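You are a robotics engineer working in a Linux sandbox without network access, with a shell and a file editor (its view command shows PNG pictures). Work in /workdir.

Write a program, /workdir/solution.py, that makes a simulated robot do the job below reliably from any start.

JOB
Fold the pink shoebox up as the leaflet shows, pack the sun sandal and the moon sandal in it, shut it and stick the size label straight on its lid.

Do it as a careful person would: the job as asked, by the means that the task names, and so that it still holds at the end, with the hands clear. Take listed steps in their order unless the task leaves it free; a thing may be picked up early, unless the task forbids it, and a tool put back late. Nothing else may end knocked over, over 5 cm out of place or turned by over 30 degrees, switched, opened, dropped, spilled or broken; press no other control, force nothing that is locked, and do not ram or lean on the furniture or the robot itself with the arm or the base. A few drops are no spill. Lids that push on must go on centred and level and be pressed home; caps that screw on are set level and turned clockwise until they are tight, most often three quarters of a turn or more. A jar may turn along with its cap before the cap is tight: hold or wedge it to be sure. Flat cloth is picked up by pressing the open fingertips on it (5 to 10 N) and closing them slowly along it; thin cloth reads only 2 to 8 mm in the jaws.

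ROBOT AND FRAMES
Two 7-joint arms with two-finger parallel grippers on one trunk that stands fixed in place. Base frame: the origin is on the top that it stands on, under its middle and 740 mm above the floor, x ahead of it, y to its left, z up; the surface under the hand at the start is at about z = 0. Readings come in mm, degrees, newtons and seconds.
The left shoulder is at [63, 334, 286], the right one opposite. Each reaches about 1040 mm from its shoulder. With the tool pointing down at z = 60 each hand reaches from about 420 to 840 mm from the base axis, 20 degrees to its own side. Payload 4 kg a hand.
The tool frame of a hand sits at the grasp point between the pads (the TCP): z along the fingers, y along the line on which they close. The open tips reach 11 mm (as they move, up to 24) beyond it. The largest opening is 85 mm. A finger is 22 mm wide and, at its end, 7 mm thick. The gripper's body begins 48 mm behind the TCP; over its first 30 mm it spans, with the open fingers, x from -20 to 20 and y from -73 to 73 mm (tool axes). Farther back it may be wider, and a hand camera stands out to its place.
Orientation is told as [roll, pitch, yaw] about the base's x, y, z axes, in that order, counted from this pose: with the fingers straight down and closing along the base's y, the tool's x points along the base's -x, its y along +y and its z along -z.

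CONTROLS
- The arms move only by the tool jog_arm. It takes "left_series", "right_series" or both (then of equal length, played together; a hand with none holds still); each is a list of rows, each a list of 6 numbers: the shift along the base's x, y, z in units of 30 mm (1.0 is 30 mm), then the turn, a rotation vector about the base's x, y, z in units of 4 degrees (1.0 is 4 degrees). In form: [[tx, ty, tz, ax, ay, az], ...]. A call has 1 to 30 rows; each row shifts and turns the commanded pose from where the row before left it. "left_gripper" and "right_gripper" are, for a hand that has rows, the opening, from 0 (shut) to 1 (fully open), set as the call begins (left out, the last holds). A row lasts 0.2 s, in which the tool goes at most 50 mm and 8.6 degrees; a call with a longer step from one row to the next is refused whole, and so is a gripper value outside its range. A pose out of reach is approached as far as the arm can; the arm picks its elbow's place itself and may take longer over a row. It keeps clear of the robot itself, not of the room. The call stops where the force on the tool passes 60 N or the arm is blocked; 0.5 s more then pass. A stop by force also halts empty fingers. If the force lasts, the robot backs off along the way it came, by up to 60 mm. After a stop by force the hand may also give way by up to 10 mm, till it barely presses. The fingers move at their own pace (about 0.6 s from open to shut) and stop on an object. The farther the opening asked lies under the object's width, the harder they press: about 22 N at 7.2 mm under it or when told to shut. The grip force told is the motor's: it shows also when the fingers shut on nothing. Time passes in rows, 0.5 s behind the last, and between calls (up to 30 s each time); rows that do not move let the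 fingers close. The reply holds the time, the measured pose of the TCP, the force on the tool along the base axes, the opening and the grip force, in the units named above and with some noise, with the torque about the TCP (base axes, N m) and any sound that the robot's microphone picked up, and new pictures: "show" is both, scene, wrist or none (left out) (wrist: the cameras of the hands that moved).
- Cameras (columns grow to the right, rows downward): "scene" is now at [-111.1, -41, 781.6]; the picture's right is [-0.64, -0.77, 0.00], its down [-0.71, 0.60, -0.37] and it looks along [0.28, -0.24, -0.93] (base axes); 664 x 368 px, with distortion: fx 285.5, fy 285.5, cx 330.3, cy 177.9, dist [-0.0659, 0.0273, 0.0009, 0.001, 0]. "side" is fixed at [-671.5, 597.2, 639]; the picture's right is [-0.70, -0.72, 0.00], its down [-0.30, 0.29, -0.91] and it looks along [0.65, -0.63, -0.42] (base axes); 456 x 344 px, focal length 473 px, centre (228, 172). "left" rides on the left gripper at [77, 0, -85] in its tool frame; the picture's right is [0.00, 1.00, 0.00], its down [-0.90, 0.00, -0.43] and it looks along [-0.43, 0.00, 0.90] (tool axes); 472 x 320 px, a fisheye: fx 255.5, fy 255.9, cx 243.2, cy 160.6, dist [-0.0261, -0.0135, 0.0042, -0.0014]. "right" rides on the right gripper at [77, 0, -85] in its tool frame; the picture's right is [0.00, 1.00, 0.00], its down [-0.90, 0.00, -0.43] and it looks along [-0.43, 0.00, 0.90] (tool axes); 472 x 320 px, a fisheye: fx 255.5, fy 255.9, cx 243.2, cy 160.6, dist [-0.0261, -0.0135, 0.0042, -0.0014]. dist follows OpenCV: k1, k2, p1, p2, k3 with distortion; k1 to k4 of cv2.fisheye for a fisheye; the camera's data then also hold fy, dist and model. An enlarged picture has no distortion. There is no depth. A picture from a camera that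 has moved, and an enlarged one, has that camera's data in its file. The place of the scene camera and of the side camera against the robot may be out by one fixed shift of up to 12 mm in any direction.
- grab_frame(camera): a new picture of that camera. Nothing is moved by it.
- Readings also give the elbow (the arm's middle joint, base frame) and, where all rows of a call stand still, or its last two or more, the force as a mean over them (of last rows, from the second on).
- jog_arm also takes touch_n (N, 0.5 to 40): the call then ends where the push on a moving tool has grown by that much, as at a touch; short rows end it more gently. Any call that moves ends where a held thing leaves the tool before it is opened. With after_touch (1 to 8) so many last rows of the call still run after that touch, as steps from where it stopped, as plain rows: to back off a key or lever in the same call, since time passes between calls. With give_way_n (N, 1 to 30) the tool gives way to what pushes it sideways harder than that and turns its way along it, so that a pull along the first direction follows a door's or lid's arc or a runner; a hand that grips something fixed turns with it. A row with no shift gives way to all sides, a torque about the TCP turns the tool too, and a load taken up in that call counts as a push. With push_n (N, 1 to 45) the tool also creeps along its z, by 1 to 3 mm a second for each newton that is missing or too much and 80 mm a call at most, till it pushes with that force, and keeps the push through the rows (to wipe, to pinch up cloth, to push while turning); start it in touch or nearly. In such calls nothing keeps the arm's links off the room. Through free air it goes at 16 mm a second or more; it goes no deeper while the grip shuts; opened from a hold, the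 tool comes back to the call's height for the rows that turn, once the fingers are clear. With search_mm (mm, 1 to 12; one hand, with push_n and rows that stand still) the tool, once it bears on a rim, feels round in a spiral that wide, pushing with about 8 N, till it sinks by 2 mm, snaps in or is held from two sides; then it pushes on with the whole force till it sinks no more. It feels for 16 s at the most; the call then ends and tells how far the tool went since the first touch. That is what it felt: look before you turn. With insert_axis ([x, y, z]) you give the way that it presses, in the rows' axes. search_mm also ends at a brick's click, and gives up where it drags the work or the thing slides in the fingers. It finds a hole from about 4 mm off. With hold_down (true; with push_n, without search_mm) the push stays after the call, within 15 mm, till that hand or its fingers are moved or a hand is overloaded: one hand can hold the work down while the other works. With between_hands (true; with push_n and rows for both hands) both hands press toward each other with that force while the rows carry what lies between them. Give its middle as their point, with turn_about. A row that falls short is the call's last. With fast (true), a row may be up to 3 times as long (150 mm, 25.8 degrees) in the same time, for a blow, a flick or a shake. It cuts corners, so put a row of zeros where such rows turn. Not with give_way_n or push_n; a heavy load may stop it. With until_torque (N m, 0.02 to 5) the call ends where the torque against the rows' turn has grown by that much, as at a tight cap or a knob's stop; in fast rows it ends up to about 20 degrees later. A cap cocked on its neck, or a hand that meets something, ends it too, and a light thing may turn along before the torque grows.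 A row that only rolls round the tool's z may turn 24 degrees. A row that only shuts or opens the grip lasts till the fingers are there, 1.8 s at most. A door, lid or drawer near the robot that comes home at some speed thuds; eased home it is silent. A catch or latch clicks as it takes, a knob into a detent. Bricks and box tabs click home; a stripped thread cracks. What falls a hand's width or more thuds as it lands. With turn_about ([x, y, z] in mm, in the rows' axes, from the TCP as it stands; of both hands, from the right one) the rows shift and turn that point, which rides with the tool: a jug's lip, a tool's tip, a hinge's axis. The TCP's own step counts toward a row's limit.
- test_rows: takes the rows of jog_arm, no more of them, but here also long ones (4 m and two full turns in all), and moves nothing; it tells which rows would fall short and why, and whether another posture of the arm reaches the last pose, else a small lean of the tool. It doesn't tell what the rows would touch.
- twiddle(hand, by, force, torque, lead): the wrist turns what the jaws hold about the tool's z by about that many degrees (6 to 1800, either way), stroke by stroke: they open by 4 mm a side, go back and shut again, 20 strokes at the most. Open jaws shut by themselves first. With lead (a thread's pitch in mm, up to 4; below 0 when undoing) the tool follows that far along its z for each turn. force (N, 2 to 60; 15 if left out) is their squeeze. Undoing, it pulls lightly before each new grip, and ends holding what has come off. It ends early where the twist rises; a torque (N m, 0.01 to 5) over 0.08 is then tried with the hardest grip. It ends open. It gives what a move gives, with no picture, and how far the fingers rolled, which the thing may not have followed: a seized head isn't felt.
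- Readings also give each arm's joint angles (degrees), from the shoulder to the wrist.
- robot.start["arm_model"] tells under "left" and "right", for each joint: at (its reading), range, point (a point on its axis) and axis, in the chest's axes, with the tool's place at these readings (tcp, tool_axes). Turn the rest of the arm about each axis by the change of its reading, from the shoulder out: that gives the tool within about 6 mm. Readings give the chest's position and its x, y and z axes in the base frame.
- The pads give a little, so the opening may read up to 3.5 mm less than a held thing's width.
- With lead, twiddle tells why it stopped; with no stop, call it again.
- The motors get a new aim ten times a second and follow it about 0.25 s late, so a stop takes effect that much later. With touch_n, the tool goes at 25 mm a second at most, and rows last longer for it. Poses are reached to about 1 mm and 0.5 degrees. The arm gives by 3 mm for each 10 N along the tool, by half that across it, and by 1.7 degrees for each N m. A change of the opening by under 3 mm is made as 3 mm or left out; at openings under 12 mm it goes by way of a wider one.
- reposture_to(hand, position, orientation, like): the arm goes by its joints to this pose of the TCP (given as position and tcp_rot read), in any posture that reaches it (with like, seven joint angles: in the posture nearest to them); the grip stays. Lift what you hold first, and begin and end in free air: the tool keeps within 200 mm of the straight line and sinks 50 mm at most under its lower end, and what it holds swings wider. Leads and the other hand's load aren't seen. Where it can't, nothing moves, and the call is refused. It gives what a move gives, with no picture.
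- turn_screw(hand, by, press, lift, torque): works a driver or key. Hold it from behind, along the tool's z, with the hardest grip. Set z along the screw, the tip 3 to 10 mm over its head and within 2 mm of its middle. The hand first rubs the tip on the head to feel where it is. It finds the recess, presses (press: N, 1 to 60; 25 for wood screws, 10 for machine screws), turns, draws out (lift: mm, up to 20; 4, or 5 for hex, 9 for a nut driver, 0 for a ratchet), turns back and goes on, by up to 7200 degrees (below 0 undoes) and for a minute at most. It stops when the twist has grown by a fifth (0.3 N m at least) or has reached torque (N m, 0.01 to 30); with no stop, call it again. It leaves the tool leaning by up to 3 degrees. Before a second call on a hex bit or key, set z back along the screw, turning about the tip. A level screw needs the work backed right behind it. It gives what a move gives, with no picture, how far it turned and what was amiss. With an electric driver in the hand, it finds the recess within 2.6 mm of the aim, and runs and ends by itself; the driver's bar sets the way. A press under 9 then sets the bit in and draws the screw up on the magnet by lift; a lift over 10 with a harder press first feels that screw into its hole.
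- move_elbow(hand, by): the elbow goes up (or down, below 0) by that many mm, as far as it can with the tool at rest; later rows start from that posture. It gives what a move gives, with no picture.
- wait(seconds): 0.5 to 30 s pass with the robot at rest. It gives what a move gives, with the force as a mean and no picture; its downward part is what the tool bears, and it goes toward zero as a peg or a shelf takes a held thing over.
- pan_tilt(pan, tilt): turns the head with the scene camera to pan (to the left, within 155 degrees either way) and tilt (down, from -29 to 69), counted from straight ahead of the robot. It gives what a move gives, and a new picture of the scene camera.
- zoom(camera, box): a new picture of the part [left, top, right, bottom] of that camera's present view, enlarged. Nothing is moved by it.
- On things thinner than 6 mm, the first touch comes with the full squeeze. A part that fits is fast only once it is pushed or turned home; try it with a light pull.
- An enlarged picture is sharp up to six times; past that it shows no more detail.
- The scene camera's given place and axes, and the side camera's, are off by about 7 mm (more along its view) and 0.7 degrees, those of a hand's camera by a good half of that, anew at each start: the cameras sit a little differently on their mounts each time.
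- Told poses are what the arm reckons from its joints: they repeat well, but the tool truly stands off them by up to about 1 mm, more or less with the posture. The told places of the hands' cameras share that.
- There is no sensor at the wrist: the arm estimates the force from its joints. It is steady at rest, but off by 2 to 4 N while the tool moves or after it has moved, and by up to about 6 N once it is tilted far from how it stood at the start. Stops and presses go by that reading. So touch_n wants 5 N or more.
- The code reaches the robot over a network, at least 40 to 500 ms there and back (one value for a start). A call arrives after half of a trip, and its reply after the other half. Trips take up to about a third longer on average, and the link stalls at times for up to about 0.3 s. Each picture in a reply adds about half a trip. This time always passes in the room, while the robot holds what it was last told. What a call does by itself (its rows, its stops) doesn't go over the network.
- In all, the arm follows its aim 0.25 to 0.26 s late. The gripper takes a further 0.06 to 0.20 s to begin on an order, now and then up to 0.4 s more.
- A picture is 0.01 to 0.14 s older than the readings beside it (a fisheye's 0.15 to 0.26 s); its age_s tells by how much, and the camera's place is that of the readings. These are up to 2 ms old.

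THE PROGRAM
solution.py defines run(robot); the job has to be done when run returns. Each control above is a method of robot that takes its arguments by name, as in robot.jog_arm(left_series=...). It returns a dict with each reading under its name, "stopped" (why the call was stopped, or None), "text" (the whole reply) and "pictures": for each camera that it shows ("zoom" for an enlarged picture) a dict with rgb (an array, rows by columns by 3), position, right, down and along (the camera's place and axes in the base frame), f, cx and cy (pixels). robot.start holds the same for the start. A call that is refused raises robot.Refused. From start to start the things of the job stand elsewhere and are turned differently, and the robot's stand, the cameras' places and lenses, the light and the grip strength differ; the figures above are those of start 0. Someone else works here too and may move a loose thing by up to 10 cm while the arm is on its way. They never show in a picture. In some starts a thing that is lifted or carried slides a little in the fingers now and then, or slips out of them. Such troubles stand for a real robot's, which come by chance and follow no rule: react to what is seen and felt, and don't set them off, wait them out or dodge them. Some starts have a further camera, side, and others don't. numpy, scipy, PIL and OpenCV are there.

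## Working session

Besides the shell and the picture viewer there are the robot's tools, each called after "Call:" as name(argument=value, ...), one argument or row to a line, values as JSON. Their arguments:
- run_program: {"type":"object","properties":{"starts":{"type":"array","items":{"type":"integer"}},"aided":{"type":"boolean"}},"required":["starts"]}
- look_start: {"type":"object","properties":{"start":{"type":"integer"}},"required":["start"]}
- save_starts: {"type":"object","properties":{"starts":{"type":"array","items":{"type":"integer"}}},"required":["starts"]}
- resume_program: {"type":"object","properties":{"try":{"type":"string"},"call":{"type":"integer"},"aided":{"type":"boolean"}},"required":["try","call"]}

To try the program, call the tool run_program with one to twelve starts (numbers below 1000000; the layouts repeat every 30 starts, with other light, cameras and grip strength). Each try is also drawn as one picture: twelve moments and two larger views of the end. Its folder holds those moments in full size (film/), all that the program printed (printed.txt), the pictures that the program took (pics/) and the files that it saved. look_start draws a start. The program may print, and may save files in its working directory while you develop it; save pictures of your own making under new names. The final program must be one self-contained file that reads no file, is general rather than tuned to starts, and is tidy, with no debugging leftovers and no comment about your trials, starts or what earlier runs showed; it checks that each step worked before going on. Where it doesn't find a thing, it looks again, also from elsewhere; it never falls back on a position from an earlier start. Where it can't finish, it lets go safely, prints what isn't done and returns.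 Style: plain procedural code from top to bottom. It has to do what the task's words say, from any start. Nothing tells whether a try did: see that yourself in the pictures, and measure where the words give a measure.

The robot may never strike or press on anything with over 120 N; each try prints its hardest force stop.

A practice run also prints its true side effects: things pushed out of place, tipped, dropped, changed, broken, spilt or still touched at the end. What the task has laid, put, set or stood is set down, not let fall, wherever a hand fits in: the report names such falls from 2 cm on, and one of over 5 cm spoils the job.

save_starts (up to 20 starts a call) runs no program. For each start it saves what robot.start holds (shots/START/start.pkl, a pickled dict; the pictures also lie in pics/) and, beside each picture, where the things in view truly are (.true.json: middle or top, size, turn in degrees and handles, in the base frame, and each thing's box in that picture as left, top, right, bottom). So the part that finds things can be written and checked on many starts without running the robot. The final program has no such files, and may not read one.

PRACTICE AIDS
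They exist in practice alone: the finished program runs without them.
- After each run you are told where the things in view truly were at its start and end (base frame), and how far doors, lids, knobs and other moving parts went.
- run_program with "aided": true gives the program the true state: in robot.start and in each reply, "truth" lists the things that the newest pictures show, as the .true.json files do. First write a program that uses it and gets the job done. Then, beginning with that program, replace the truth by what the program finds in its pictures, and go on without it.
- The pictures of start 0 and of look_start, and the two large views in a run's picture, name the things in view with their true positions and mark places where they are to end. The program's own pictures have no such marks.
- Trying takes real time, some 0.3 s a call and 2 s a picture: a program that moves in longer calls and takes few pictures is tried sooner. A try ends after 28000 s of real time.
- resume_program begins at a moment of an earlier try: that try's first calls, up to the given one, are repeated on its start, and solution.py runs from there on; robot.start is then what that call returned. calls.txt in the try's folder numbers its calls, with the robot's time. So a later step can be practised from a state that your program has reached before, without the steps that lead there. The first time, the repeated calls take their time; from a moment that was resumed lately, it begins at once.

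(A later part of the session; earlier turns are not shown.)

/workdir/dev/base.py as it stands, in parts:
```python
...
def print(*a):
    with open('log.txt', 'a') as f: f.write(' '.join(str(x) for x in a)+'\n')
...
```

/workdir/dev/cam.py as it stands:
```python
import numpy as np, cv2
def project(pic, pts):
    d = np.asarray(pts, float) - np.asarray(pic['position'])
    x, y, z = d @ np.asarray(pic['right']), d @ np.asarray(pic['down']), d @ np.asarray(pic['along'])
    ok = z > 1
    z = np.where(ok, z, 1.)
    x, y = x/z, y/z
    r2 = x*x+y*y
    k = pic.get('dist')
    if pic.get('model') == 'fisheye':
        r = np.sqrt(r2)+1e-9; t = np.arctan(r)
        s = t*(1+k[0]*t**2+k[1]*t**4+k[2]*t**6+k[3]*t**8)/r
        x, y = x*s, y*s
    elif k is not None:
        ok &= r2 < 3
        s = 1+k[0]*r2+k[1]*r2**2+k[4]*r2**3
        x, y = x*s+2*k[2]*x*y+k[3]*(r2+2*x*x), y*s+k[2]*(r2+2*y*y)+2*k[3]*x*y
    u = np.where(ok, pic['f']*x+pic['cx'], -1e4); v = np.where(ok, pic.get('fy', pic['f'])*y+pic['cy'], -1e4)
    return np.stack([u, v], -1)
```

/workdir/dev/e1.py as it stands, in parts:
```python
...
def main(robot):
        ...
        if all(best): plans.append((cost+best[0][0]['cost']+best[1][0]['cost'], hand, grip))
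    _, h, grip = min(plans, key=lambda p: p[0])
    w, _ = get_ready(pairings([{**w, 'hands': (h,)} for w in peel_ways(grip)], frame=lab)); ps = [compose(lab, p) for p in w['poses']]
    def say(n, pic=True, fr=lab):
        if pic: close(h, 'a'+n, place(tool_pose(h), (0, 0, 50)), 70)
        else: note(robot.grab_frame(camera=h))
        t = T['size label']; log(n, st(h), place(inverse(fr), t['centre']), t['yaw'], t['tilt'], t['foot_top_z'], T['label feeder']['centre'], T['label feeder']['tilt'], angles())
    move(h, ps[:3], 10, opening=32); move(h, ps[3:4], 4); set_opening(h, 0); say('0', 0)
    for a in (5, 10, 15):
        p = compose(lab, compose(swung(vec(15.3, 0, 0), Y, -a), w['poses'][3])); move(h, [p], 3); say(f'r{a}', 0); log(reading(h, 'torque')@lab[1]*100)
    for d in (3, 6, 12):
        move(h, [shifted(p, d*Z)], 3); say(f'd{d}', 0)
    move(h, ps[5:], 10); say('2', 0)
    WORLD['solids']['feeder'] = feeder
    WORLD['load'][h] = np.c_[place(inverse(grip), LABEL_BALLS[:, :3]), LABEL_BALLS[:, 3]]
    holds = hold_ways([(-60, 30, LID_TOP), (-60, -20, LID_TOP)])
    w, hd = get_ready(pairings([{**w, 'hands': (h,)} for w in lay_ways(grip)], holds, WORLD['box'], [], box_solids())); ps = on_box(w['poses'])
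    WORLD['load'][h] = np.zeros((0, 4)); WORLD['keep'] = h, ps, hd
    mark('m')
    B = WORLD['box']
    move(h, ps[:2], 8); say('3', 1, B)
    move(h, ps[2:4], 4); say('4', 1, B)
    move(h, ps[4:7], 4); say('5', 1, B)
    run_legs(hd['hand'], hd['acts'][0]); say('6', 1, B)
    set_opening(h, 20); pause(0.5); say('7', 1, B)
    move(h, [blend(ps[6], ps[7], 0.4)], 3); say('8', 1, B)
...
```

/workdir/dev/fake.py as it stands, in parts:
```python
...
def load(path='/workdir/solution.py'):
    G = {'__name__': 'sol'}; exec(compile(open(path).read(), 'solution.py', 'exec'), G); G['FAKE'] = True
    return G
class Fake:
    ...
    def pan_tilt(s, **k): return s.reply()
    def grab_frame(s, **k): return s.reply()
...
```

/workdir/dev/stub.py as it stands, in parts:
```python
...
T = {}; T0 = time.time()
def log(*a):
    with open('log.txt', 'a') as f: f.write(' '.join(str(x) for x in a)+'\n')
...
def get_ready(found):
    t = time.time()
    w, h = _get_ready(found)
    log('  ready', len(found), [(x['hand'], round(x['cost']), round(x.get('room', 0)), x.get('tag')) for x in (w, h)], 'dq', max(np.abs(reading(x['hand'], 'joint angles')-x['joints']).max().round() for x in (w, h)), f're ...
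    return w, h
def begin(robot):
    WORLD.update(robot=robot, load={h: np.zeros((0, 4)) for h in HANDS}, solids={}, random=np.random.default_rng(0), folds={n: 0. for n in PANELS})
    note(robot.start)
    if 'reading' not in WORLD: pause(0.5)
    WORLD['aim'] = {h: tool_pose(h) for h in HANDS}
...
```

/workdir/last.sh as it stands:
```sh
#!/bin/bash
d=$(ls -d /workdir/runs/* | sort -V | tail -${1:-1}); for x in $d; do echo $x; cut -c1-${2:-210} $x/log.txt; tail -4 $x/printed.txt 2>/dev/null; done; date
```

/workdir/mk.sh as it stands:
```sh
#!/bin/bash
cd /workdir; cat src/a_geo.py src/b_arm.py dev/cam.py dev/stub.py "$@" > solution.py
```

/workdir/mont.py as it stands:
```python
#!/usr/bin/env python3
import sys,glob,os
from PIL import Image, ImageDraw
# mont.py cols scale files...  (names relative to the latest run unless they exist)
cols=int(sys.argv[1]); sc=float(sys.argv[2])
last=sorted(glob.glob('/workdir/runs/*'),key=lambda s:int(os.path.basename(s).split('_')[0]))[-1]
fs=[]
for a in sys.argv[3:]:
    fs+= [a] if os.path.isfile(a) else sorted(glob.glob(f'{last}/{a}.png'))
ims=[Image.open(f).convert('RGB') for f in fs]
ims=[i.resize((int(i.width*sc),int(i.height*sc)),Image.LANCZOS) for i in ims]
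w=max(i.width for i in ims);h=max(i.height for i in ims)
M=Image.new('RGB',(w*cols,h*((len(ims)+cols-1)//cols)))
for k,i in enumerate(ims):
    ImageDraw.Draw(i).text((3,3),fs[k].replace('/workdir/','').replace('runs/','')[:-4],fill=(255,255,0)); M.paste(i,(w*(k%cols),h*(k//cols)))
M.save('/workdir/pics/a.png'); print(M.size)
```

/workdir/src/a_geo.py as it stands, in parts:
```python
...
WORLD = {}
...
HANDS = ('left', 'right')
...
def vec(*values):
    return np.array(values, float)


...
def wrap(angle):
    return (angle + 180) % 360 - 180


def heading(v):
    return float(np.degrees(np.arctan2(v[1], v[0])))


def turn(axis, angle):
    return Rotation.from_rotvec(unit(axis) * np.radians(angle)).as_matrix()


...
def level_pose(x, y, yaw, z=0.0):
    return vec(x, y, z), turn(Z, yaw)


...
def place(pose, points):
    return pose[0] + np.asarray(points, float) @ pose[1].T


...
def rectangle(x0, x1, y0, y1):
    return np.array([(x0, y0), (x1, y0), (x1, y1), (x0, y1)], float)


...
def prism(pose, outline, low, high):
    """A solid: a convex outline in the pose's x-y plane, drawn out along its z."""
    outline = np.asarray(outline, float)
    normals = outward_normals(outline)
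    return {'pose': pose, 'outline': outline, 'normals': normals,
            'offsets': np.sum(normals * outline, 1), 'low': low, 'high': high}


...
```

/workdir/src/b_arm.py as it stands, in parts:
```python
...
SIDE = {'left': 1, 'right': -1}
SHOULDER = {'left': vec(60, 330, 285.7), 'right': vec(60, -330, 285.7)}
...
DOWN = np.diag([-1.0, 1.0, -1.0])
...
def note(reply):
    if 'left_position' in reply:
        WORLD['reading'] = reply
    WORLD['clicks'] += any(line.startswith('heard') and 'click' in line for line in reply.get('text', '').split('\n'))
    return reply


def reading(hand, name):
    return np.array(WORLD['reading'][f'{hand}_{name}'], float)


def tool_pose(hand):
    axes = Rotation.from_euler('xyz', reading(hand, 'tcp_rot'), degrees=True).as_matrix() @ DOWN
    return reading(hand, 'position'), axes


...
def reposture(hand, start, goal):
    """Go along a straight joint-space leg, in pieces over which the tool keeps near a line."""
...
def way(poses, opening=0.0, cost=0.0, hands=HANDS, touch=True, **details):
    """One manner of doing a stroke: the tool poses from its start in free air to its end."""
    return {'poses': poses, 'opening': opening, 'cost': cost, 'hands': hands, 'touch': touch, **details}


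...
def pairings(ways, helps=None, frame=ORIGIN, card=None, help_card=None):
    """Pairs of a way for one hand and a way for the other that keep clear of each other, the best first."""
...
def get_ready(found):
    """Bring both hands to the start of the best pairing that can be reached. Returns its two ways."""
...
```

Call:
resume_program(
  try="045_start3",
  call=394,
  aided=true,
)

```text
start 3: the program ran to its end; ended at 829 s after 25 calls; force stops 0; side effects: tb label is still touched; picture: runs/053_start3/film.png
truly, at the start (base frame, mm): pink shoebox middle [306.0, 490.0, 1.0], turned 173.0 degrees; sun sandal middle [332.0, 55.0, 14.0], turned -19.0 degrees; pink shoebox inside top [305.0, 486.0, 2.0], turned 173.0 degrees; moon sandal middle [38.0, 145.0, 14.0], turned -13.0 degrees; size label middle [299.0, 723.0, 75.0], turned 101.0 degrees; label feeder middle [263.0, 716.0, 38.0], turned 101.0 degrees; pink shoebox right front ear middle [206.0, 596.0, 1.0], turned to -0.0 degrees (shut 90.0, open 0.0); pink shoebox right wall top middle [148.0, 510.0, 1.0], turned to 0.0 degrees (shut 90.0, open 0.0); pink shoebox right outer wall middle [185.0, 506.0, 1.0], turned to -0.0 degrees (shut 90.0, open 0.0); pink shoebox right inner wall middle [113.0, 515.0, 1.0], turned to 0.0 degrees (shut 90.0, open 0.0); pink shoebox front wall middle [318.0, 583.0, 1.0], turned to 0.0 degrees (shut 90.0, open 0.0); pink shoebox tuck flap middle [271.0, 216.0, 1.0], turned to -0.0 degrees (shut 90.0, open 0.0); pink shoebox left lid wing middle [387.0, 290.0, 1.0], turned to 0.0 degrees (shut 90.0, open 0.0); pink shoebox right back ear middle [182.0, 413.0, 1.0], turned to 0.0 degrees (shut 90.0, open 0.0); pink shoebox lid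 middle [282.0, 304.0, 1.0], turned to 0.0 degrees (shut 90.0, open 0.0); pink shoebox left front ear middle [430.0, 567.0, 1.0], turned to -0.0 degrees (shut 90.0, open 0.0)
truly, at the end (base frame, mm): size label middle [381.0, 32.0, 149.0], turned -86.0 degrees; pink shoebox left wall top middle [367.0, 139.0, 69.0], turned to 93.0 degrees (shut 90.0, open 0.0); pink shoebox right wall top middle [367.0, -33.0, 69.0], turned to 91.1 degrees (shut 90.0, open 0.0); pink shoebox lid middle [367.0, 53.0, 67.0], turned to 91.4 degrees (shut 90.0, open 0.0); pink shoebox left lid wing middle [367.0, 130.0, 41.0], turned to 95.1 degrees (shut 90.0, open 0.0); pink shoebox left outer wall middle [367.0, 141.0, 35.0], turned to 89.6 degrees (shut 90.0, open 0.0); pink shoebox left inner wall middle [367.0, 136.0, 35.0], turned to 86.4 degrees (shut 90.0, open 0.0); pink shoebox right lid wing middle [367.0, -25.0, 41.0], turned to 95.7 degrees (shut 90.0, open 0.0); pink shoebox left front ear middle [333.0, 139.0, 34.0], turned to 89.5 degrees (shut 90.0, open 0.0); pink shoebox right inner wall middle [367.0, -31.0, 35.0], turned to 88.3 degrees (shut 90.0, open 0.0); pink shoebox right outer wall middle [367.0, -36.0, 35.0], turned to 89.6 degrees (shut 90.0, open 0.0); pink shoebox back wall middle [427.0, 53.0, 35.0], turned to 90.6 degrees (shut 90.0, open 0.0); pink shoebox front wall middle [307.0, 53.0, 35.0], turned to 89.3 degrees (shut 90.0, open 0.0); pink shoebox tuck flap middle [309.0, 53.0, 34.0], turned to 88.2 degrees (shut 90.0, open 0.0); orange t-shirt middle [195.0, -254.0, 26.0], its own corners (two of the hem, then the upper outer ends) [[177.0, -246.0, 1.0], [211.0, -305.0, 1.0], [233.0, -341.0, 5.0], [128.0, -181.0, 1.0]], the middle of its top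 edge [195.0, -369.0, 1.0], 24% lying open
truly, parts that move: pink shoebox right front ear turns from 90 (shut) to 0 (open) degrees: -0 at the start, -0 to -0 on the way, -0 at the end; pink shoebox right wall top turns from 90 (shut) to 0 (open) degrees: 0 at the start, 0 to 91.1 on the way, 91.1 at the end; pink shoebox right outer wall turns from 90 (shut) to 0 (open) degrees: -0 at the start, -0 to 89.6 on the way, 89.6 at the end; pink shoebox right inner wall turns from 90 (shut) to 0 (open) degrees: 0 at the start, 0 to 88.3 on the way, 88.3 at the end; pink shoebox front wall turns from 90 (shut) to 0 (open) degrees: 0 at the start, 0 to 89.3 on the way, 89.3 at the end; pink shoebox tuck flap turns from 90 (shut) to 0 (open) degrees: -0 at the start, -0 to 88.2 on the way, 88.2 at the end; pink shoebox left lid wing turns from 90 (shut) to 0 (open) degrees: 0 at the start, 0 to 95.1 on the way, 95.1 at the end; pink shoebox right back ear turns from 90 (shut) to 0 (open) degrees: 0 at the start, 0 to 0 on the way, 0 at the end
```

```bash
cd /workdir && ./last.sh 1 170; ./mont.py 3 0.7 'a*'
```

```text
/workdir/runs/053_start3
  ready 6 [('left', 20, 93, 54), ('right', 4, 0, None)] dq 2.0 real 16
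0 l e[0,0,0] F[-2,0,-1] o0.4 [-1.   0.2 11.5] 101.0 0 [74.0, 101.0] [263.0, 716.0, 38.0] 0 #401 t807 box[367,53,1]y-90t0 front=89 back=91 lid=91 tuck=88 fe+?90 be+?90 o+=
r5 l e[0,0,1] F[-1,-1,0] o0.4 [-2.   0.4 13.5] 101.0 0 [74.0, 103.0] [263.0, 716.0, 38.0] 0 #403 t808 
[-2.3 -1.6  4. ]
r10 l e[0,0,1] F[-2,-1,0] o0.4 [-2.9  0.6 14.5] 101.0 0 [74.0, 105.0] [263.0, 716.0, 38.0] 0 #405 t809 
[-19.    1.7  18. ]
r15 l e[0,0,1] F[0,-1,-1] o0.4 [-3.9  0.8 15.5] 101.0 1 [74.0, 108.0] [263.0, 716.0, 38.0] 0 #407 t810 
[-25.2 -14.5  16. ]
d3 l e[0,0,0] F[0,-2,-1] o0.4 [-3.9  0.8 16.5] 101.0 5 [74.0, 110.0] [263.0, 716.0, 38.0] 0 #409 t812 
d6 l e[0,0,0] F[0,-2,-1] o0.4 [-3.9  0.8 18.5] 101.0 11 [74.0, 113.0] [263.0, 716.0, 38.0] 0 #411 t813 
d12 l e[0,0,0] F[0,-2,0] o0.4 [-1.8  1.4 21.5] 99.0 15 [75.0, 119.0] [263.0, 716.0, 38.0] 0 #413 t814 
2 l e[0,0,1] F[0,-2,1] o0.4 [ -0.1 -11.2  82.5] 105.0 63 [117.0, 200.0] [263.0, 716.0, 38.0] 0 #415 t817 
  ready 11 [('left', 17, 68, 55), ('right', 8, 69, ((-60, 30, 68.6), 0, -15))] dq 1.0 real 69
n main
    mark('m')
    ~~~~^^^^^
  File "solution.py", line 636, in mark
    pickle.dump({'W': {k: v for k, v in WORLD.items() if k != 'robot'}, 'T': T}, open(name+'.pkl', 'wb'))
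    ~~~~~~~~~~~^^^^^^^^^^^^^^^^^^^^^^^^^^^^^^^^^^^^^^^^^^^^^^^^^^^^^^^^^^^^^^^^^^^^^^^^^^^^^^^^^^^^^^^^^^
_pickle.PicklingError: Can't pickle <function hold_down at 0x7f04d8291620>: import of module '<run_path>' failed

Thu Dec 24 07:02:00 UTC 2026Traceback (most recent call last):
  File "/workdir/./mont.py", line 12, in <module>
    w=max(i.width for i in ims);h=max(i.height for i in ims)
ValueError: max() iterable argument is empty
```

View /workdir/pics/a.png

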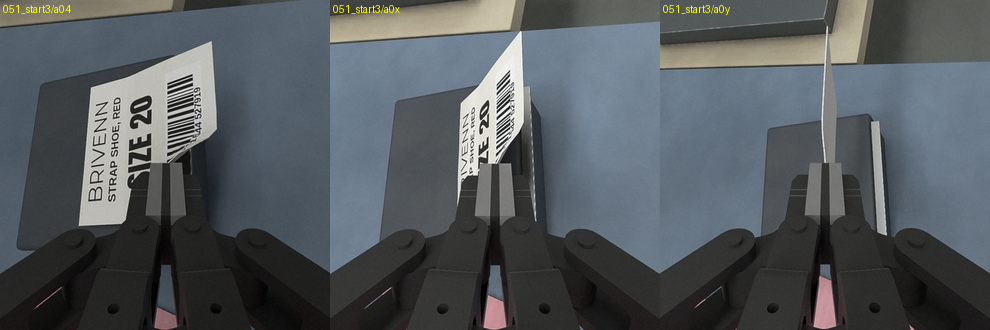

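```bash
cd /workdir; python3 - <<'E'
s=open('/workdir/dev/e1.py').read()
s=s.replace("; WORLD['keep'] = h, ps, hd","; WORLD['keep'] = h, ps").replace("for a in (5, 10, 15):","for a in (15,):").replace("for d in (3, 6, 12):","for d in (12,):").replace("; log(reading(h, 'torque')@lab[1]*100)","")
open('/workdir/dev/e1.py','w').write(s)
E
./mk.sh dev/truth.py src/d_fold.py src/e_pack.py src/f_label.py dev/e1.py
```

```text
(no output)
```

Call:
resume_program(
  try="045_start3",
  call=394,
  aided=true,
)

```text
start 3: the program ran to its end; ended at 851 s after 50 calls; force stops 0; side effects: none; picture: runs/054_start3/film.png
truly, at the start (base frame, mm): pink shoebox middle [306.0, 490.0, 1.0], turned 173.0 degrees; sun sandal middle [332.0, 55.0, 14.0], turned -19.0 degrees; pink shoebox inside top [305.0, 486.0, 2.0], turned 173.0 degrees; moon sandal middle [38.0, 145.0, 14.0], turned -13.0 degrees; size label middle [299.0, 723.0, 75.0], turned 101.0 degrees; label feeder middle [263.0, 716.0, 38.0], turned 101.0 degrees; pink shoebox right front ear middle [206.0, 596.0, 1.0], turned to -0.0 degrees (shut 90.0, open 0.0); pink shoebox right wall top middle [148.0, 510.0, 1.0], turned to 0.0 degrees (shut 90.0, open 0.0); pink shoebox right outer wall middle [185.0, 506.0, 1.0], turned to -0.0 degrees (shut 90.0, open 0.0); pink shoebox right inner wall middle [113.0, 515.0, 1.0], turned to 0.0 degrees (shut 90.0, open 0.0); pink shoebox front wall middle [318.0, 583.0, 1.0], turned to 0.0 degrees (shut 90.0, open 0.0); pink shoebox tuck flap middle [271.0, 216.0, 1.0], turned to -0.0 degrees (shut 90.0, open 0.0); pink shoebox left lid wing middle [387.0, 290.0, 1.0], turned to 0.0 degrees (shut 90.0, open 0.0); pink shoebox right back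 ear middle [182.0, 413.0, 1.0], turned to 0.0 degrees (shut 90.0, open 0.0); pink shoebox lid middle [282.0, 304.0, 1.0], turned to 0.0 degrees (shut 90.0, open 0.0); pink shoebox left front ear middle [430.0, 567.0, 1.0], turned to -0.0 degrees (shut 90.0, open 0.0)
truly, at the end (base frame, mm): pink shoebox middle [371.0, 54.0, 1.0], turned -89.0 degrees; size label middle [368.0, 33.0, 69.0], turned -90.0 degrees; pink shoebox left wall top middle [369.0, 140.0, 69.0], turned to 92.9 degrees (shut 90.0, open 0.0); pink shoebox left lid wing middle [369.0, 131.0, 41.0], turned to 95.1 degrees (shut 90.0, open 0.0); pink shoebox lid middle [371.0, 54.0, 67.0], turned to 91.5 degrees (shut 90.0, open 0.0); pink shoebox front wall middle [310.0, 52.0, 35.0], turned to 89.4 degrees (shut 90.0, open 0.0); pink shoebox tuck flap middle [313.0, 52.0, 34.0], turned to 88.1 degrees (shut 90.0, open 0.0); pink shoebox right wall top middle [373.0, -32.0, 69.0], turned to 91.0 degrees (shut 90.0, open 0.0); pink shoebox left inner wall middle [369.0, 137.0, 35.0], turned to 86.4 degrees (shut 90.0, open 0.0); pink shoebox left outer wall middle [369.0, 142.0, 35.0], turned to 89.6 degrees (shut 90.0, open 0.0); pink shoebox right front ear middle [339.0, -33.0, 34.0], turned to 89.5 degrees (shut 90.0, open 0.0); pink shoebox right lid wing middle [373.0, -24.0, 41.0], turned to 95.6 degrees (shut 90.0, open 0.0); pink shoebox back wall middle [430.0, 55.0, 35.0], turned to 90.5 degrees (shut 90.0, open 0.0); pink shoebox right inner wall middle [373.0, -30.0, 35.0], turned to 88.4 degrees (shut 90.0, open 0.0); pink shoebox right outer wall middle [373.0, -35.0, 35.0], turned to 89.6 degrees (shut 90.0, open 0.0); orange t-shirt middle [195.0, -254.0, 26.0], its own corners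 (two of the hem, then the upper outer ends) [[177.0, -246.0, 1.0], [211.0, -305.0, 1.0], [233.0, -341.0, 5.0], [128.0, -181.0, 1.0]], the middle of its top edge [195.0, -369.0, 1.0], 24% lying open
truly, parts that move: pink shoebox right front ear turns from 90 (shut) to 0 (open) degrees: -0 at the start, -0 to 89.5 on the way, 89.5 at the end; pink shoebox right wall top turns from 90 (shut) to 0 (open) degrees: 0 at the start, 0 to 91.1 on the way, 91 at the end; pink shoebox right outer wall turns from 90 (shut) to 0 (open) degrees: -0 at the start, -0 to 89.6 on the way, 89.6 at the end; pink shoebox right inner wall turns from 90 (shut) to 0 (open) degrees: 0 at the start, 0 to 88.4 on the way, 88.4 at the end; pink shoebox front wall turns from 90 (shut) to 0 (open) degrees: 0 at the start, 0 to 89.4 on the way, 89.4 at the end; pink shoebox tuck flap turns from 90 (shut) to 0 (open) degrees: -0 at the start, -0 to 89 on the way, 88.1 at the end; pink shoebox left lid wing turns from 90 (shut) to 0 (open) degrees: 0 at the start, 0 to 95.1 on the way, 95.1 at the end; pink shoebox right back ear turns from 90 (shut) to 0 (open) degrees: 0 at the start, 0 to 0 on the way, 0 at the end
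```

```bash
cd /workdir && ./last.sh 1 150; ./mont.py 3 0.7 'a*'
```

```text
/workdir/runs/054_start3
  ready 6 [('left', 20, 93, 54), ('right', 4, 0, None)] dq 2.0 real 13
0 l e[0,0,0] F[-1,-1,0] o0.4 [-1.   0.2 11.5] 101.0 0 [74.0, 101.0] [263.0, 716.0, 38.0] 0 #401 t807 box[367,53,1]y-90t0 front=89 back=91 lid=91 tuck=
r15 l e[0,0,1] F[0,-1,0] o0.4 [-3.9  0.8 15.5] 101.0 1 [74.0, 108.0] [263.0, 716.0, 38.0] 0 #403 t809 
d12 l e[0,0,0] F[0,-1,-1] o0.4 [-1.8  1.4 21.5] 100.0 15 [75.0, 120.0] [263.0, 716.0, 38.0] 0 #405 t810 
2 l e[0,0,1] F[-1,-2,-1] o0.4 [  0.8 -11.4  82.5] 105.0 63 [116.0, 200.0] [263.0, 716.0, 38.0] 0 #407 t813 
  ready 11 [('left', 17, 68, 55), ('right', 8, 69, ((-60, 30, 68.6), 0, -15))] dq 3.0 real 51
=== MARK m call 411 t 825.1
3 l e[1,0,0] F[-1,0,2] o0.4 [ 21.  19. 107.] -87.0 54 [69.0, 145.0] [263.0, 716.0, 38.0] 0 #414 t828 box[370,52,1]y-89t0 back=90 lid=92
4 l e[0,0,0] F[-1,1,2] o0.4 [21.  7. 99.] -89.0 35 [69.0, 128.0] [263.0, 716.0, 38.0] 0 #417 t830 
5 l e[0,0,0] F[-2,0,1] o0.4 [21.  0. 81.] -90.0 1 [67.0, 94.0] [263.0, 716.0, 38.0] 0 #420 t833 box[369,53,1]y-89t0 lid=91 tuck=89
   0 r e[0,0,0] F[2,-3,18] o0.0 #424 t838 box[370,53,2]y-89t0 lid=92 tuck=88
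6 l e[-1,0,0] F[-3,0,-2] o0.4 [20.  0. 80.] -90.0 2 [67.0, 94.0] [263.0, 716.0, 38.0] 0 #426 t838 
7 l e[0,0,0] F[-1,1,1] o20.0 [20.  0. 76.] -90.0 2 [66.0, 86.0] [263.0, 716.0, 38.0] 0 #430 t841 box[370,53,1]y-89t0
8 l e[0,0,1] F[-1,1,1] o20.0 [20.  0. 69.] -90.0 2 [66.0, 71.0] [263.0, 716.0, 38.0] 0 #433 t843 
9 l e[1,0,0] F[0,1,1] o20.0 [20.  1. 69.] -90.0 2 [66.0, 71.0] [263.0, 716.0, 38.0] 0 #436 t846 box[370,54,1]y-89t0
x l e[0,0,0] F[-1,1,0] o20.0 [20.  1. 69.] -90.0 2 [66.0, 71.0] [263.0, 716.0, 38.0] 0 #439 t848 box[371,54,1]y-89t0
   0 r e[1,0,-13] F[1,1,-3] o0.0 #442 t850 
y l e[0,0,0] F[-1,1,0] o20.0 [20.  1. 69.] -90.0 2 [66.0, 71.0] [263.0, 716.0, 38.0] 0 #444 t850 
=== MARK n call 444 t 850.5
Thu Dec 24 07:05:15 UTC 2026
(990, 990)
```

View /workdir/pics/a.png

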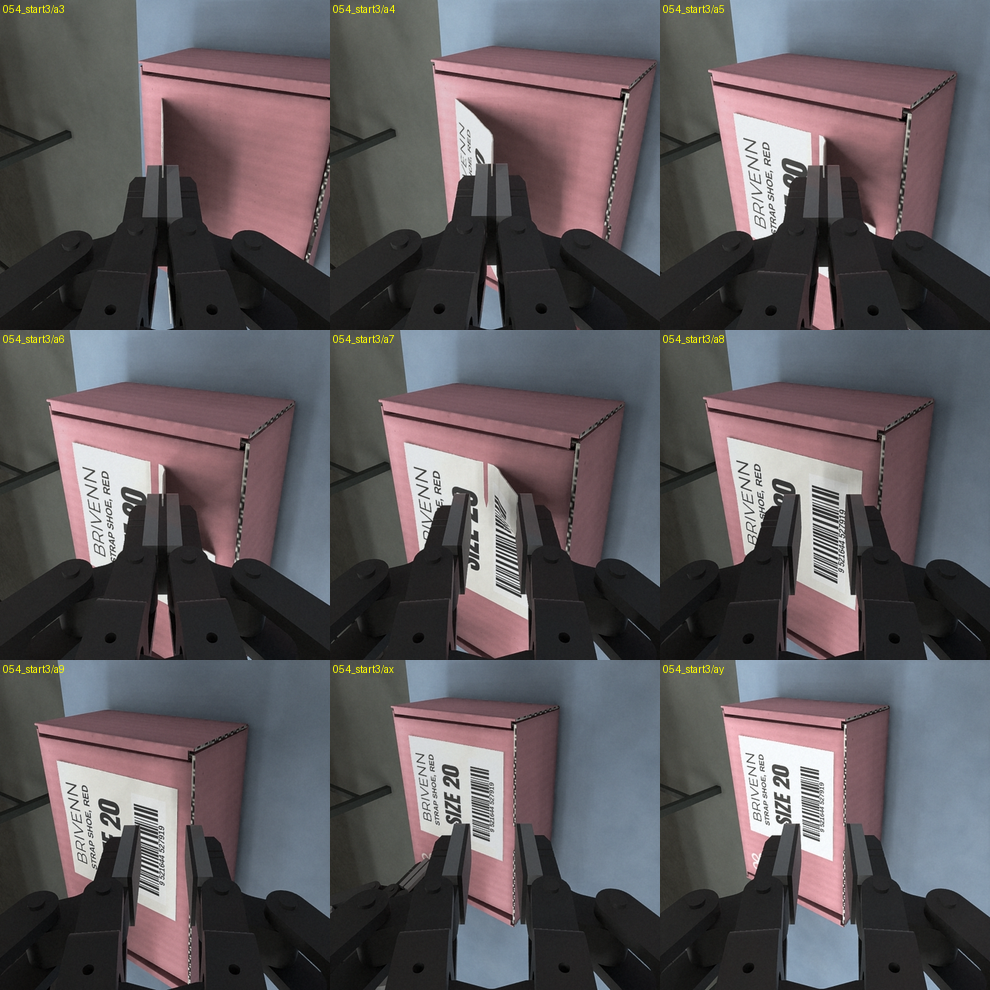

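```bash
cd /workdir; cat dev/maps.py; python3 dev/maps.py 0 2 1 5 6 8
```

```text
import pickle,json,glob,sys
sys.path.insert(0,'dev')
from cam import *
from PIL import Image
res=4.
xs=np.arange(1000,-400,-res); ys=np.arange(1000,-1000,-res)
G=np.stack(list(np.meshgrid(xs,ys,indexing='ij'))+[np.zeros((len(xs),len(ys)))],-1)
def px(p): return (int((1000-p[1])/res),int((1000-p[0])/res))
out=[]
for s in map(int,sys.argv[1:]):
    d=pickle.load(open(f'shots/{s}/start.pkl','rb'))
    im=np.zeros(G.shape,np.uint8)
    for c in ['side','left','right','scene']:
        p=d['pictures'][c]; uv=project(p,G).astype(np.float32)
        w=cv2.remap(p['rgb'],uv[...,0],uv[...,1],cv2.INTER_LINEAR)
        m=w.sum(2)>0; im[m]=w[m]
    th={}
    for f in glob.glob(f'shots/{s}/pics/*.true.json'):
        for t in json.load(open(f))['things']: th[t['name']]=t
    for n,t in th.items():
        if 'size' in t and 'centre' in t:
            a=np.radians(t['yaw']);R=np.array([[np.cos(a),-np.sin(a)],[np.sin(a),np.cos(a)]])
            q=[px(np.array(t['centre'][:2])+R@(np.array(k)*t['size'][:2])/2) for k in [(1,1),(1,-1),(-1,-1),(-1,1)]]
            cv2.polylines(im,[np.array(q)],True,(255,255,0),1)
    for y in (330,-330):
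        for r in (46,243,734): cv2.circle(im,px((60,y)),int(r/res),(0,255,0) if y>0 else (0,255,255),1)
    cv2.putText(im,str(s),(5,20),0,0.7,(255,255,255),2)
    out.append(im)
while len(out)%4: out.append(out[0]*0)
Image.fromarray(np.vstack([np.hstack(out[i:i+4]) for i in range(0,len(out),4)])).save('pics/a.png')
```

View /workdir/pics/a.png

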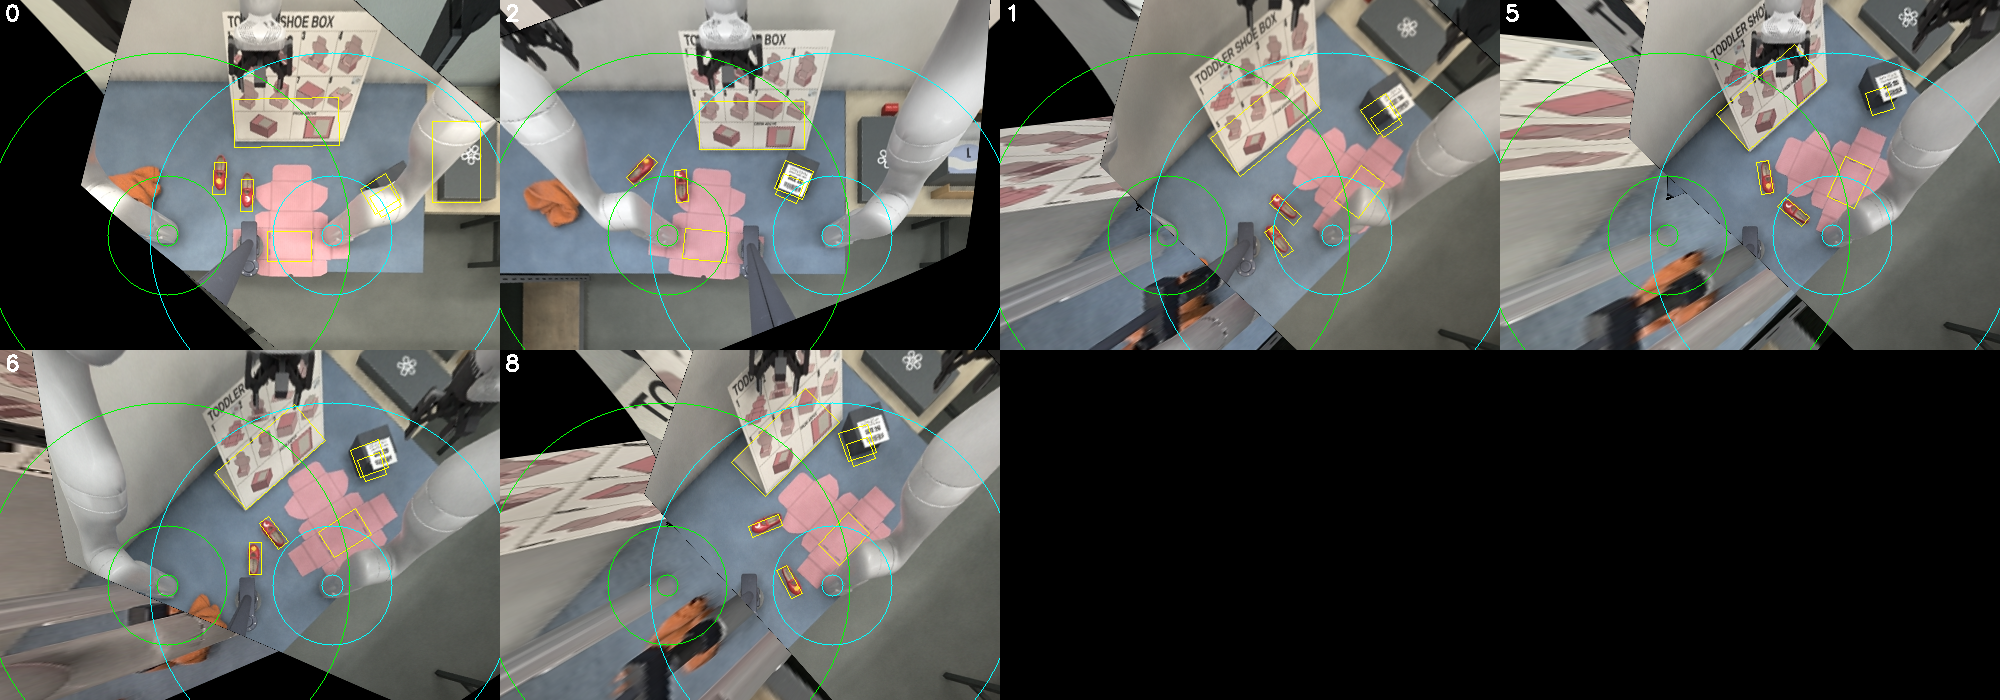

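```bash
cd /workdir && ./mont.py 3 0.9 shots/0/pics/000_side.png shots/6/pics/000_side.png shots/9/pics/000_side.png; python3 - <<'E'
import pickle,numpy as np
np.set_printoptions(precision=0,suppress=True,linewidth=200)
for s in range(0,30,4):
    d=pickle.load(open(f'shots/{s}/start.pkl','rb'))
    p=d['pictures']['scene']
    print(s,np.array(d['left_position']),np.array(d['right_position']),np.array(d['left_joint angles']),np.array(d['right_joint angles']),d['head pan, tilt'],p['rgb'].shape,round(p['f']),d['pictures']['left']['rgb'].shape,round(d['pictures']['left']['f']))
print([k for k in p], [k for k in d])
E
```

```text
(1230, 309)
0 [374. -36. 268.] [ 447. -486.  298.] [ 38.  27. -18.  80.   8.  74. 124.] [  12.   19.   48.   91.  -14.   76. -143.] [-39.9, 68.4] (368, 664, 3) 286 (320, 472, 3) 256
4 [538. -78. 305.] [ 371. -555.  244.] [ 41.  49.   4.  31.  -3. 100. 141.] [ -19.   14.   22.  103.   -6.   64. -137.] [-12.3, 69.2] (368, 664, 3) 274 (320, 472, 3) 256
8 [536. -89. 253.] [ 438. -494.  339.] [ 42.  49.   3.  40.  -2.  90. 140.] [  11.   16.   47.   86.  -12.   83. -144.] [-47.8, 58.8] (368, 664, 3) 326 (320, 472, 3) 256
12 [542. -45. 299.] [ 480. -507.  256.] [ 36.  45.  -5.  40.   4.  94. 140.] [   4.   25.   40.   89.  -17.   72. -141.] [-6.4, 58.5] (368, 664, 3) 246 (320, 472, 3) 256
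16 [421. 464. 259.] [376.  18. 292.] [  14.   16.   45.  102.  -12.   68. -146.] [ 46.  23.  -2.  80.   1.  77. 132.] [9.5, 69.9] (368, 664, 3) 326 (320, 472, 3) 256
20 [469. 587. 268.] [370.  67. 240.] [ -17.   26.   24.   81.  -11.   75. -138.] [ 52.  29.   1.  80.  -0.  71. 128.] [41.4, 64.6] (368, 664, 3) 284 (320, 472, 3) 256
24 [539. -68. 286.] [ 393. -488.  323.] [ 40.  47.   2.  38.  -1.  94. 141.] [   5.    9.   37.   95.   -6.   78. -148.] [-29.8, 54.1] (368, 664, 3) 270 (320, 472, 3) 256
28 [376. -16. 238.] [ 452. -472.  279.] [ 32.  27. -24.  87.  12.  68. 122.] [  16.   20.   50.   94.  -16.   74. -143.] [-37.6, 58.4] (368, 664, 3) 262 (320, 472, 3) 256
['position', 'right', 'down', 'along', 'f', 'cx', 'cy', 'fy', 'dist', 'model', 'age_s', 'rgb'] ['stopped', 'text', 't', 'left_position', 'left_tcp_rot', 'left_contact_force', 'left_torque', 'left_opening', 'left_grasp_force', 'left_joint angles', 'left_elbow', 'right_position', 'right_tcp_rot', 'right_contact_force', 'right_torque', 'right_opening', 'right_grasp_force', 'right_joint angles', 'right_elbow', 'chest position', 'chest axes', 'head pan, tilt', 'pictures', 'arm_model']
```

View /workdir/pics/a.png

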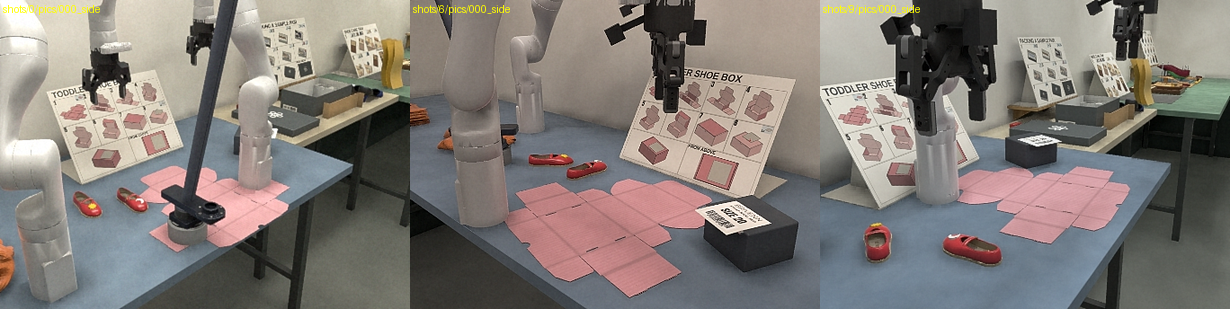

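```bash
cd /workdir && cp dev/e1.py dev/e_label.py && cat > dev/collect.py <<'E'
EYE = vec(77, 0, -85)
SHOTS = []
def keep(kind, pic):
    pic = dict(pic); pic['kind'] = kind; pic['reading'] = {k: v for k, v in WORLD['reading'].items() if k not in ('pictures', 'text', 'truth', 'arm_model')}
    pic['truth'] = {k: dict(v) for k, v in T.items()}
    SHOTS.append(pic); return pic
def head(pan, tilt, kind):
    return keep(kind, note(WORLD['robot'].pan_tilt(pan=float(np.clip(pan, -155, 155)), tilt=tilt))['pictures']['scene'])
def zoom_on(pic, p, rad, kind):
    uv = project(pic, p); k = rad*pic['f']/np.linalg.norm(p-pic['position']); H, W = pic['rgb'].shape[:2]
    try: keep(kind, note(WORLD['robot'].zoom(camera='scene', box=[int(max(0, uv[0]-k)), int(max(0, uv[1]-k)), int(min(W, uv[0]+k)), int(min(H, uv[1]+k))]))['pictures']['zoom'])
    except WORLD['robot'].Refused as e: log('zoom refused', kind, e)
def look_ways(target, distance, hands=HANDS, used=()):
    ways = []
    for spin, tilt, lean in itertools.product(range(0, 360, 30), (0, 20, -20), (0, 25, -25)):
        axes = turn(Z, spin) @ turn(Y, tilt) @ turn(X, lean) @ DOWN
        pose = (target - axes @ (EYE + distance * vec(-0.2, 0, 0.98)), axes)
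        ways.append(way([pose], 85, (abs(tilt) + abs(lean)) / 4 + sum(max(0, 120 - abs(wrap(spin - s))) for s in used), hands, False, tag=spin))
    return ways
def hand_look(kind, *a, **k):
    try: w, _ = get_ready(pairings(look_ways(*a, **k)))
    except RuntimeError: log('no look', kind); return None
    keep(kind + ' ' + w['hand'], note(WORLD['robot'].grab_frame(camera=w['hand']))['pictures'][w['hand']])
    return w['tag']
def main(robot):
    begin(robot); WORLD['quiet'] = True
    try:
        for pan in (-140, -70, 0, 70, 140): head(pan, 62, 'survey0')
        for hand in HANDS:
            now = reading(hand, 'joint angles')
            reposture(hand, now, vec(-SIDE[hand] * heading(tool_pose(hand)[0] - SHOULDER[hand]), 0, 0, 35, 0, 70, now[6]))
        for pan in (140, 70, 0, -70, -140): head(pan, 62, 'survey1')
        P = lambda n: level_pose(*T[n]['centre'][:2], T[n]['yaw'])
        WORLD['box'] = P('pink shoebox'); mid = place(WORLD['box'], (0, 90, 0))
        d = mid - vec(-155, 0, 830)
        pic = head(heading(d), float(min(69, np.degrees(np.arctan2(-d[2], np.hypot(d[0], d[1]))))), 'aimed')
        zoom_on(pic, mid, 300, 'zoom blank')
        for n in ('sun sandal', 'moon sandal', 'size label'): zoom_on(pic, vec(*T[n]['centre']), 140, 'zoom ' + n)
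        WORLD['solids']['feeder'] = prism(P('label feeder'), rectangle(-60, 60, -85, 60), 0, 75)
        WORLD['solids']['leaflet'] = prism(P('leaflet'), rectangle(-210, 210, -97, 97), 0, 265)
        WORLD['solids']['wall'] = prism(P('leaflet'), rectangle(-2000, 2000, 130, 900), -700, 2000)
        for hand in HANDS:
            used = []
            for _ in range(3):
                s = hand_look('blank', mid, 340, (hand,), used)
                if s is None: break
                used.append(s)
        for n in ('sun sandal', 'moon sandal', 'size label'): hand_look(n, vec(*T[n]['centre']), 230)
        for hand in HANDS:
            now = reading(hand, 'joint angles')
        robot.pan_tilt(pan=0, tilt=-29)
    finally:
        pickle.dump(SHOTS, open('shots.pkl', 'wb')); log('done', WORLD['reading']['t'], f'real {time.time()-T0:.0f}')
def run(robot):
    try: main(robot)
    except Exception: log(traceback.format_exc()[-600:])
E
./mk.sh dev/collect.py
```

```text
(no output)
```

Call:
run_program(
  starts=[0,1],
  aided=true,
)

```text
start 0: the program ran to its end; ended at 90 s after 40 calls; force stops 0; side effects: none; picture: runs/055_start0/film.png
truly, at the start (base frame, mm): pink shoebox middle [16.0, -159.0, 1.0], turned -90.0 degrees; sun sandal middle [286.0, 121.0, 14.0], turned 87.0 degrees; pink shoebox inside top [20.0, -159.0, 2.0], turned -90.0 degrees; moon sandal middle [219.0, 12.0, 14.0], turned 88.0 degrees; size label middle [193.0, -541.0, 75.0], turned -59.0 degrees; leaflet middle [510.0, -146.0, 133.0], turned -89.0 degrees; pink shoebox tuck flap middle [293.0, -159.0, 1.0], turned to -0.0 degrees (shut 90.0, open 0.0); pink shoebox left lid wing middle [204.0, -53.0, 1.0], turned to 0.0 degrees (shut 90.0, open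 0.0); pink shoebox lid middle [203.0, -159.0, 1.0], turned to -0.0 degrees (shut 90.0, open 0.0); label feeder middle [224.0, -522.0, 38.0], turned -59.0 degrees; pink shoebox left back ear middle [109.0, -46.0, 1.0], turned to 0.0 degrees (shut 90.0, open 0.0); pink shoebox right lid wing middle [204.0, -265.0, 1.0], turned to 0.0 degrees (shut 90.0, open 0.0); pink shoebox back wall middle [110.0, -159.0, 1.0], turned to -0.0 degrees (shut 90.0, open 0.0); sample box lid middle [353.0, -825.0, 16.0], turned 0.0 degrees; pink shoebox right back ear middle [109.0, -272.0, 1.0], turned to 0.0 degrees (shut 90.0, open 0.0); pink shoebox left outer wall middle [16.0, -36.0, 1.0], turned to -0.0 degrees (shut 90.0, open 0.0)
truly, at the end (base frame, mm): pink shoebox middle [16.0, -159.0, 1.0], turned -90.0 degrees; sun sandal middle [286.0, 121.0, 14.0], turned 87.0 degrees; pink shoebox inside top [20.0, -159.0, 2.0], turned -90.0 degrees; moon sandal middle [219.0, 12.0, 14.0], turned 88.0 degrees; size label middle [193.0, -541.0, 75.0], turned -59.0 degrees; pink shoebox left lid wing middle [204.0, -53.0, 1.0], turned to 0.0 degrees (shut 90.0, open 0.0); label feeder middle [224.0, -522.0, 38.0], turned -59.0 degrees; pink shoebox left back ear middle [109.0, -46.0, 1.0], turned to 0.0 degrees (shut 90.0, open 0.0); pink shoebox lid middle [203.0, -159.0, 1.0], turned to -0.0 degrees (shut 90.0, open 0.0); pink shoebox tuck flap middle [293.0, -159.0, 1.0], turned to -0.0 degrees (shut 90.0, open 0.0); pink shoebox back wall middle [110.0, -159.0, 1.0], turned to -0.0 degrees (shut 90.0, open 0.0); pink shoebox left wall top middle [16.0, 0.0, 1.0], turned to 0.0 degrees (shut 90.0, open 0.0); pink shoebox left outer wall middle [16.0, -36.0, 1.0], turned to -0.0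 degrees (shut 90.0, open 0.0); pink shoebox left inner wall middle [16.0, 36.0, 1.0], turned to 0.0 degrees (shut 90.0, open 0.0); pink shoebox right lid wing middle [204.0, -265.0, 1.0], turned to 0.0 degrees (shut 90.0, open 0.0); pink shoebox right back ear middle [109.0, -272.0, 1.0], turned to 0.0 degrees (shut 90.0, open 0.0)
truly, parts that move: pink shoebox tuck flap turns from 90 (shut) to 0 (open) degrees: -0 at the start, -0 to -0 on the way, -0 at the end; pink shoebox left lid wing turns from 90 (shut) to 0 (open) degrees: 0 at the start, 0 to 0 on the way, 0 at the end; pink shoebox lid turns from 90 (shut) to 0 (open) degrees: -0 at the start, -0 to -0 on the way, -0 at the end; pink shoebox left back ear turns from 90 (shut) to 0 (open) degrees: 0 at the start, 0 to 0 on the way, 0 at the end; pink shoebox right lid wing turns from 90 (shut) to 0 (open) degrees: 0 at the start, 0 to 0 on the way, 0 at the end; pink shoebox back wall turns from 90 (shut) to 0 (open) degrees: -0 at the start, -0 to -0 on the way, -0 at the end; pink shoebox right back ear turns from 90 (shut) to 0 (open) degrees: 0 at the start, 0 to 0 on the way, 0 at the end; pink shoebox left outer wall turns from 90 (shut) to 0 (open) degrees: -0 at the start, -0 to -0 on the way, -0 at the end

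start 1: the program ran to its end; ended at 104 s after 43 calls; force stops 0; side effects: none; picture: runs/055_start1/film.png
truly, at the start (base frame, mm): pink shoebox middle [233.0, -439.0, 1.0], turned -37.0 degrees; sun sandal middle [34.0, -117.0, 14.0], turned -53.0 degrees; pink shoebox inside top [236.0, -436.0, 2.0], turned -37.0 degrees; moon sandal middle [160.0, -142.0, 14.0], turned -43.0 degrees; size label middle [514.0, -546.0, 75.0], turned -55.0 degrees; leaflet middle [502.0, -64.0, 133.0], turned -51.0 degrees; pink shoebox right wall top middle [360.0, -535.0, 1.0], turned to 0.0 degrees (shut 90.0, open 0.0); pink shoebox right outer wall middle [331.0, -513.0, 1.0], turned to -0.0 degrees (shut 90.0, open 0.0); pink shoebox right inner wall middle [388.0, -557.0, 1.0], turned to 0.0 degrees (shut 90.0, open 0.0); pink shoebox right back ear middle [379.0, -433.0, 1.0], turned to 0.0 degrees (shut 90.0, open 0.0); label feeder middle [545.0, -525.0, 38.0], turned -55.0 degrees; pink shoebox right front ear middle [267.0, -581.0, 1.0], turned to -0.0 degrees (shut 90.0, open 0.0); pink shoebox tuck flap middle [400.0, -219.0, 1.0], turned to -0.0 degrees (shut 90.0, open 0.0); pink shoebox right lid wing middle [431.0, -353.0, 1.0], turned to 0.0 degrees (shut 90.0, open 0.0); pink shoebox back wall middle [290.0, -364.0, 1.0], turned to -0.0 degrees (shut 90.0, open 0.0); pink shoebox front wall middle [177.0, -514.0, 1.0], turned to 0.0 degrees (shut 90.0, open 0.0)
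truly, at the end (base frame, mm): pink shoebox middle [233.0, -439.0, 1.0], turned -37.0 degrees; sun sandal middle [34.0, -117.0, 14.0], turned -53.0 degrees; pink shoebox inside top [236.0, -436.0, 2.0], turned -37.0 degrees; moon sandal middle [160.0, -142.0, 14.0], turned -43.0 degrees; size label middle [514.0, -546.0, 75.0], turned -55.0 degrees; label feeder middle [545.0, -525.0, 38.0], turned -55.0 degrees; pink shoebox right inner wall middle [388.0, -557.0, 1.0], turned to 0.0 degrees (shut 90.0, open 0.0); pink shoebox right wall top middle [360.0, -535.0, 1.0], turned to 0.0 degrees (shut 90.0, open 0.0); pink shoebox right back ear middle [379.0, -433.0, 1.0], turned to 0.0 degrees (shut 90.0, open 0.0); pink shoebox right lid wing middle [431.0, -353.0, 1.0], turned to 0.0 degrees (shut 90.0, open 0.0); pink shoebox right outer wall middle [331.0, -513.0, 1.0], turned to -0.0 degrees (shut 90.0, open 0.0); pink shoebox right front ear middle [267.0, -581.0, 1.0], turned to -0.0 degrees (shut 90.0, open 0.0); pink shoebox back wall middle [290.0, -364.0, 1.0], turned to -0.0 degrees (shut 90.0, open 0.0); pink shoebox lid middle [346.0, -290.0, 1.0], turned to -0.0 degrees (shut 90.0, open 0.0); sample box lid middle [833.0, -617.0, 16.0], turned 45.0 degrees; pink shoebox tuck flap middle [400.0, -219.0, 1.0], turned to -0.0 degrees (shut 90.0, open 0.0)
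truly, parts that move: pink shoebox right wall top turns from 90 (shut) to 0 (open) degrees: 0 at the start, 0 to 0 on the way, 0 at the end; pink shoebox right outer wall turns from 90 (shut) to 0 (open) degrees: -0 at the start, -0 to -0 on the way, -0 at the end; pink shoebox right inner wall turns from 90 (shut) to 0 (open) degrees: 0 at the start, 0 to 0 on the way, 0 at the end; pink shoebox right back ear turns from 90 (shut) to 0 (open) degrees: 0 at the start, 0 to 0 on the way, 0 at the end; pink shoebox right front ear turns from 90 (shut) to 0 (open) degrees: -0 at the start, -0 to -0 on the way, -0 at the end; pink shoebox tuck flap turns from 90 (shut) to 0 (open) degrees: -0 at the start, -0 to -0 on the way, -0 at the end; pink shoebox right lid wing turns from 90 (shut) to 0 (open) degrees: 0 at the start, 0 to 0 on the way, 0 at the end; pink shoebox back wall turns from 90 (shut) to 0 (open) degrees: -0 at the start, -0 to -0 on the way, -0 at the end
```

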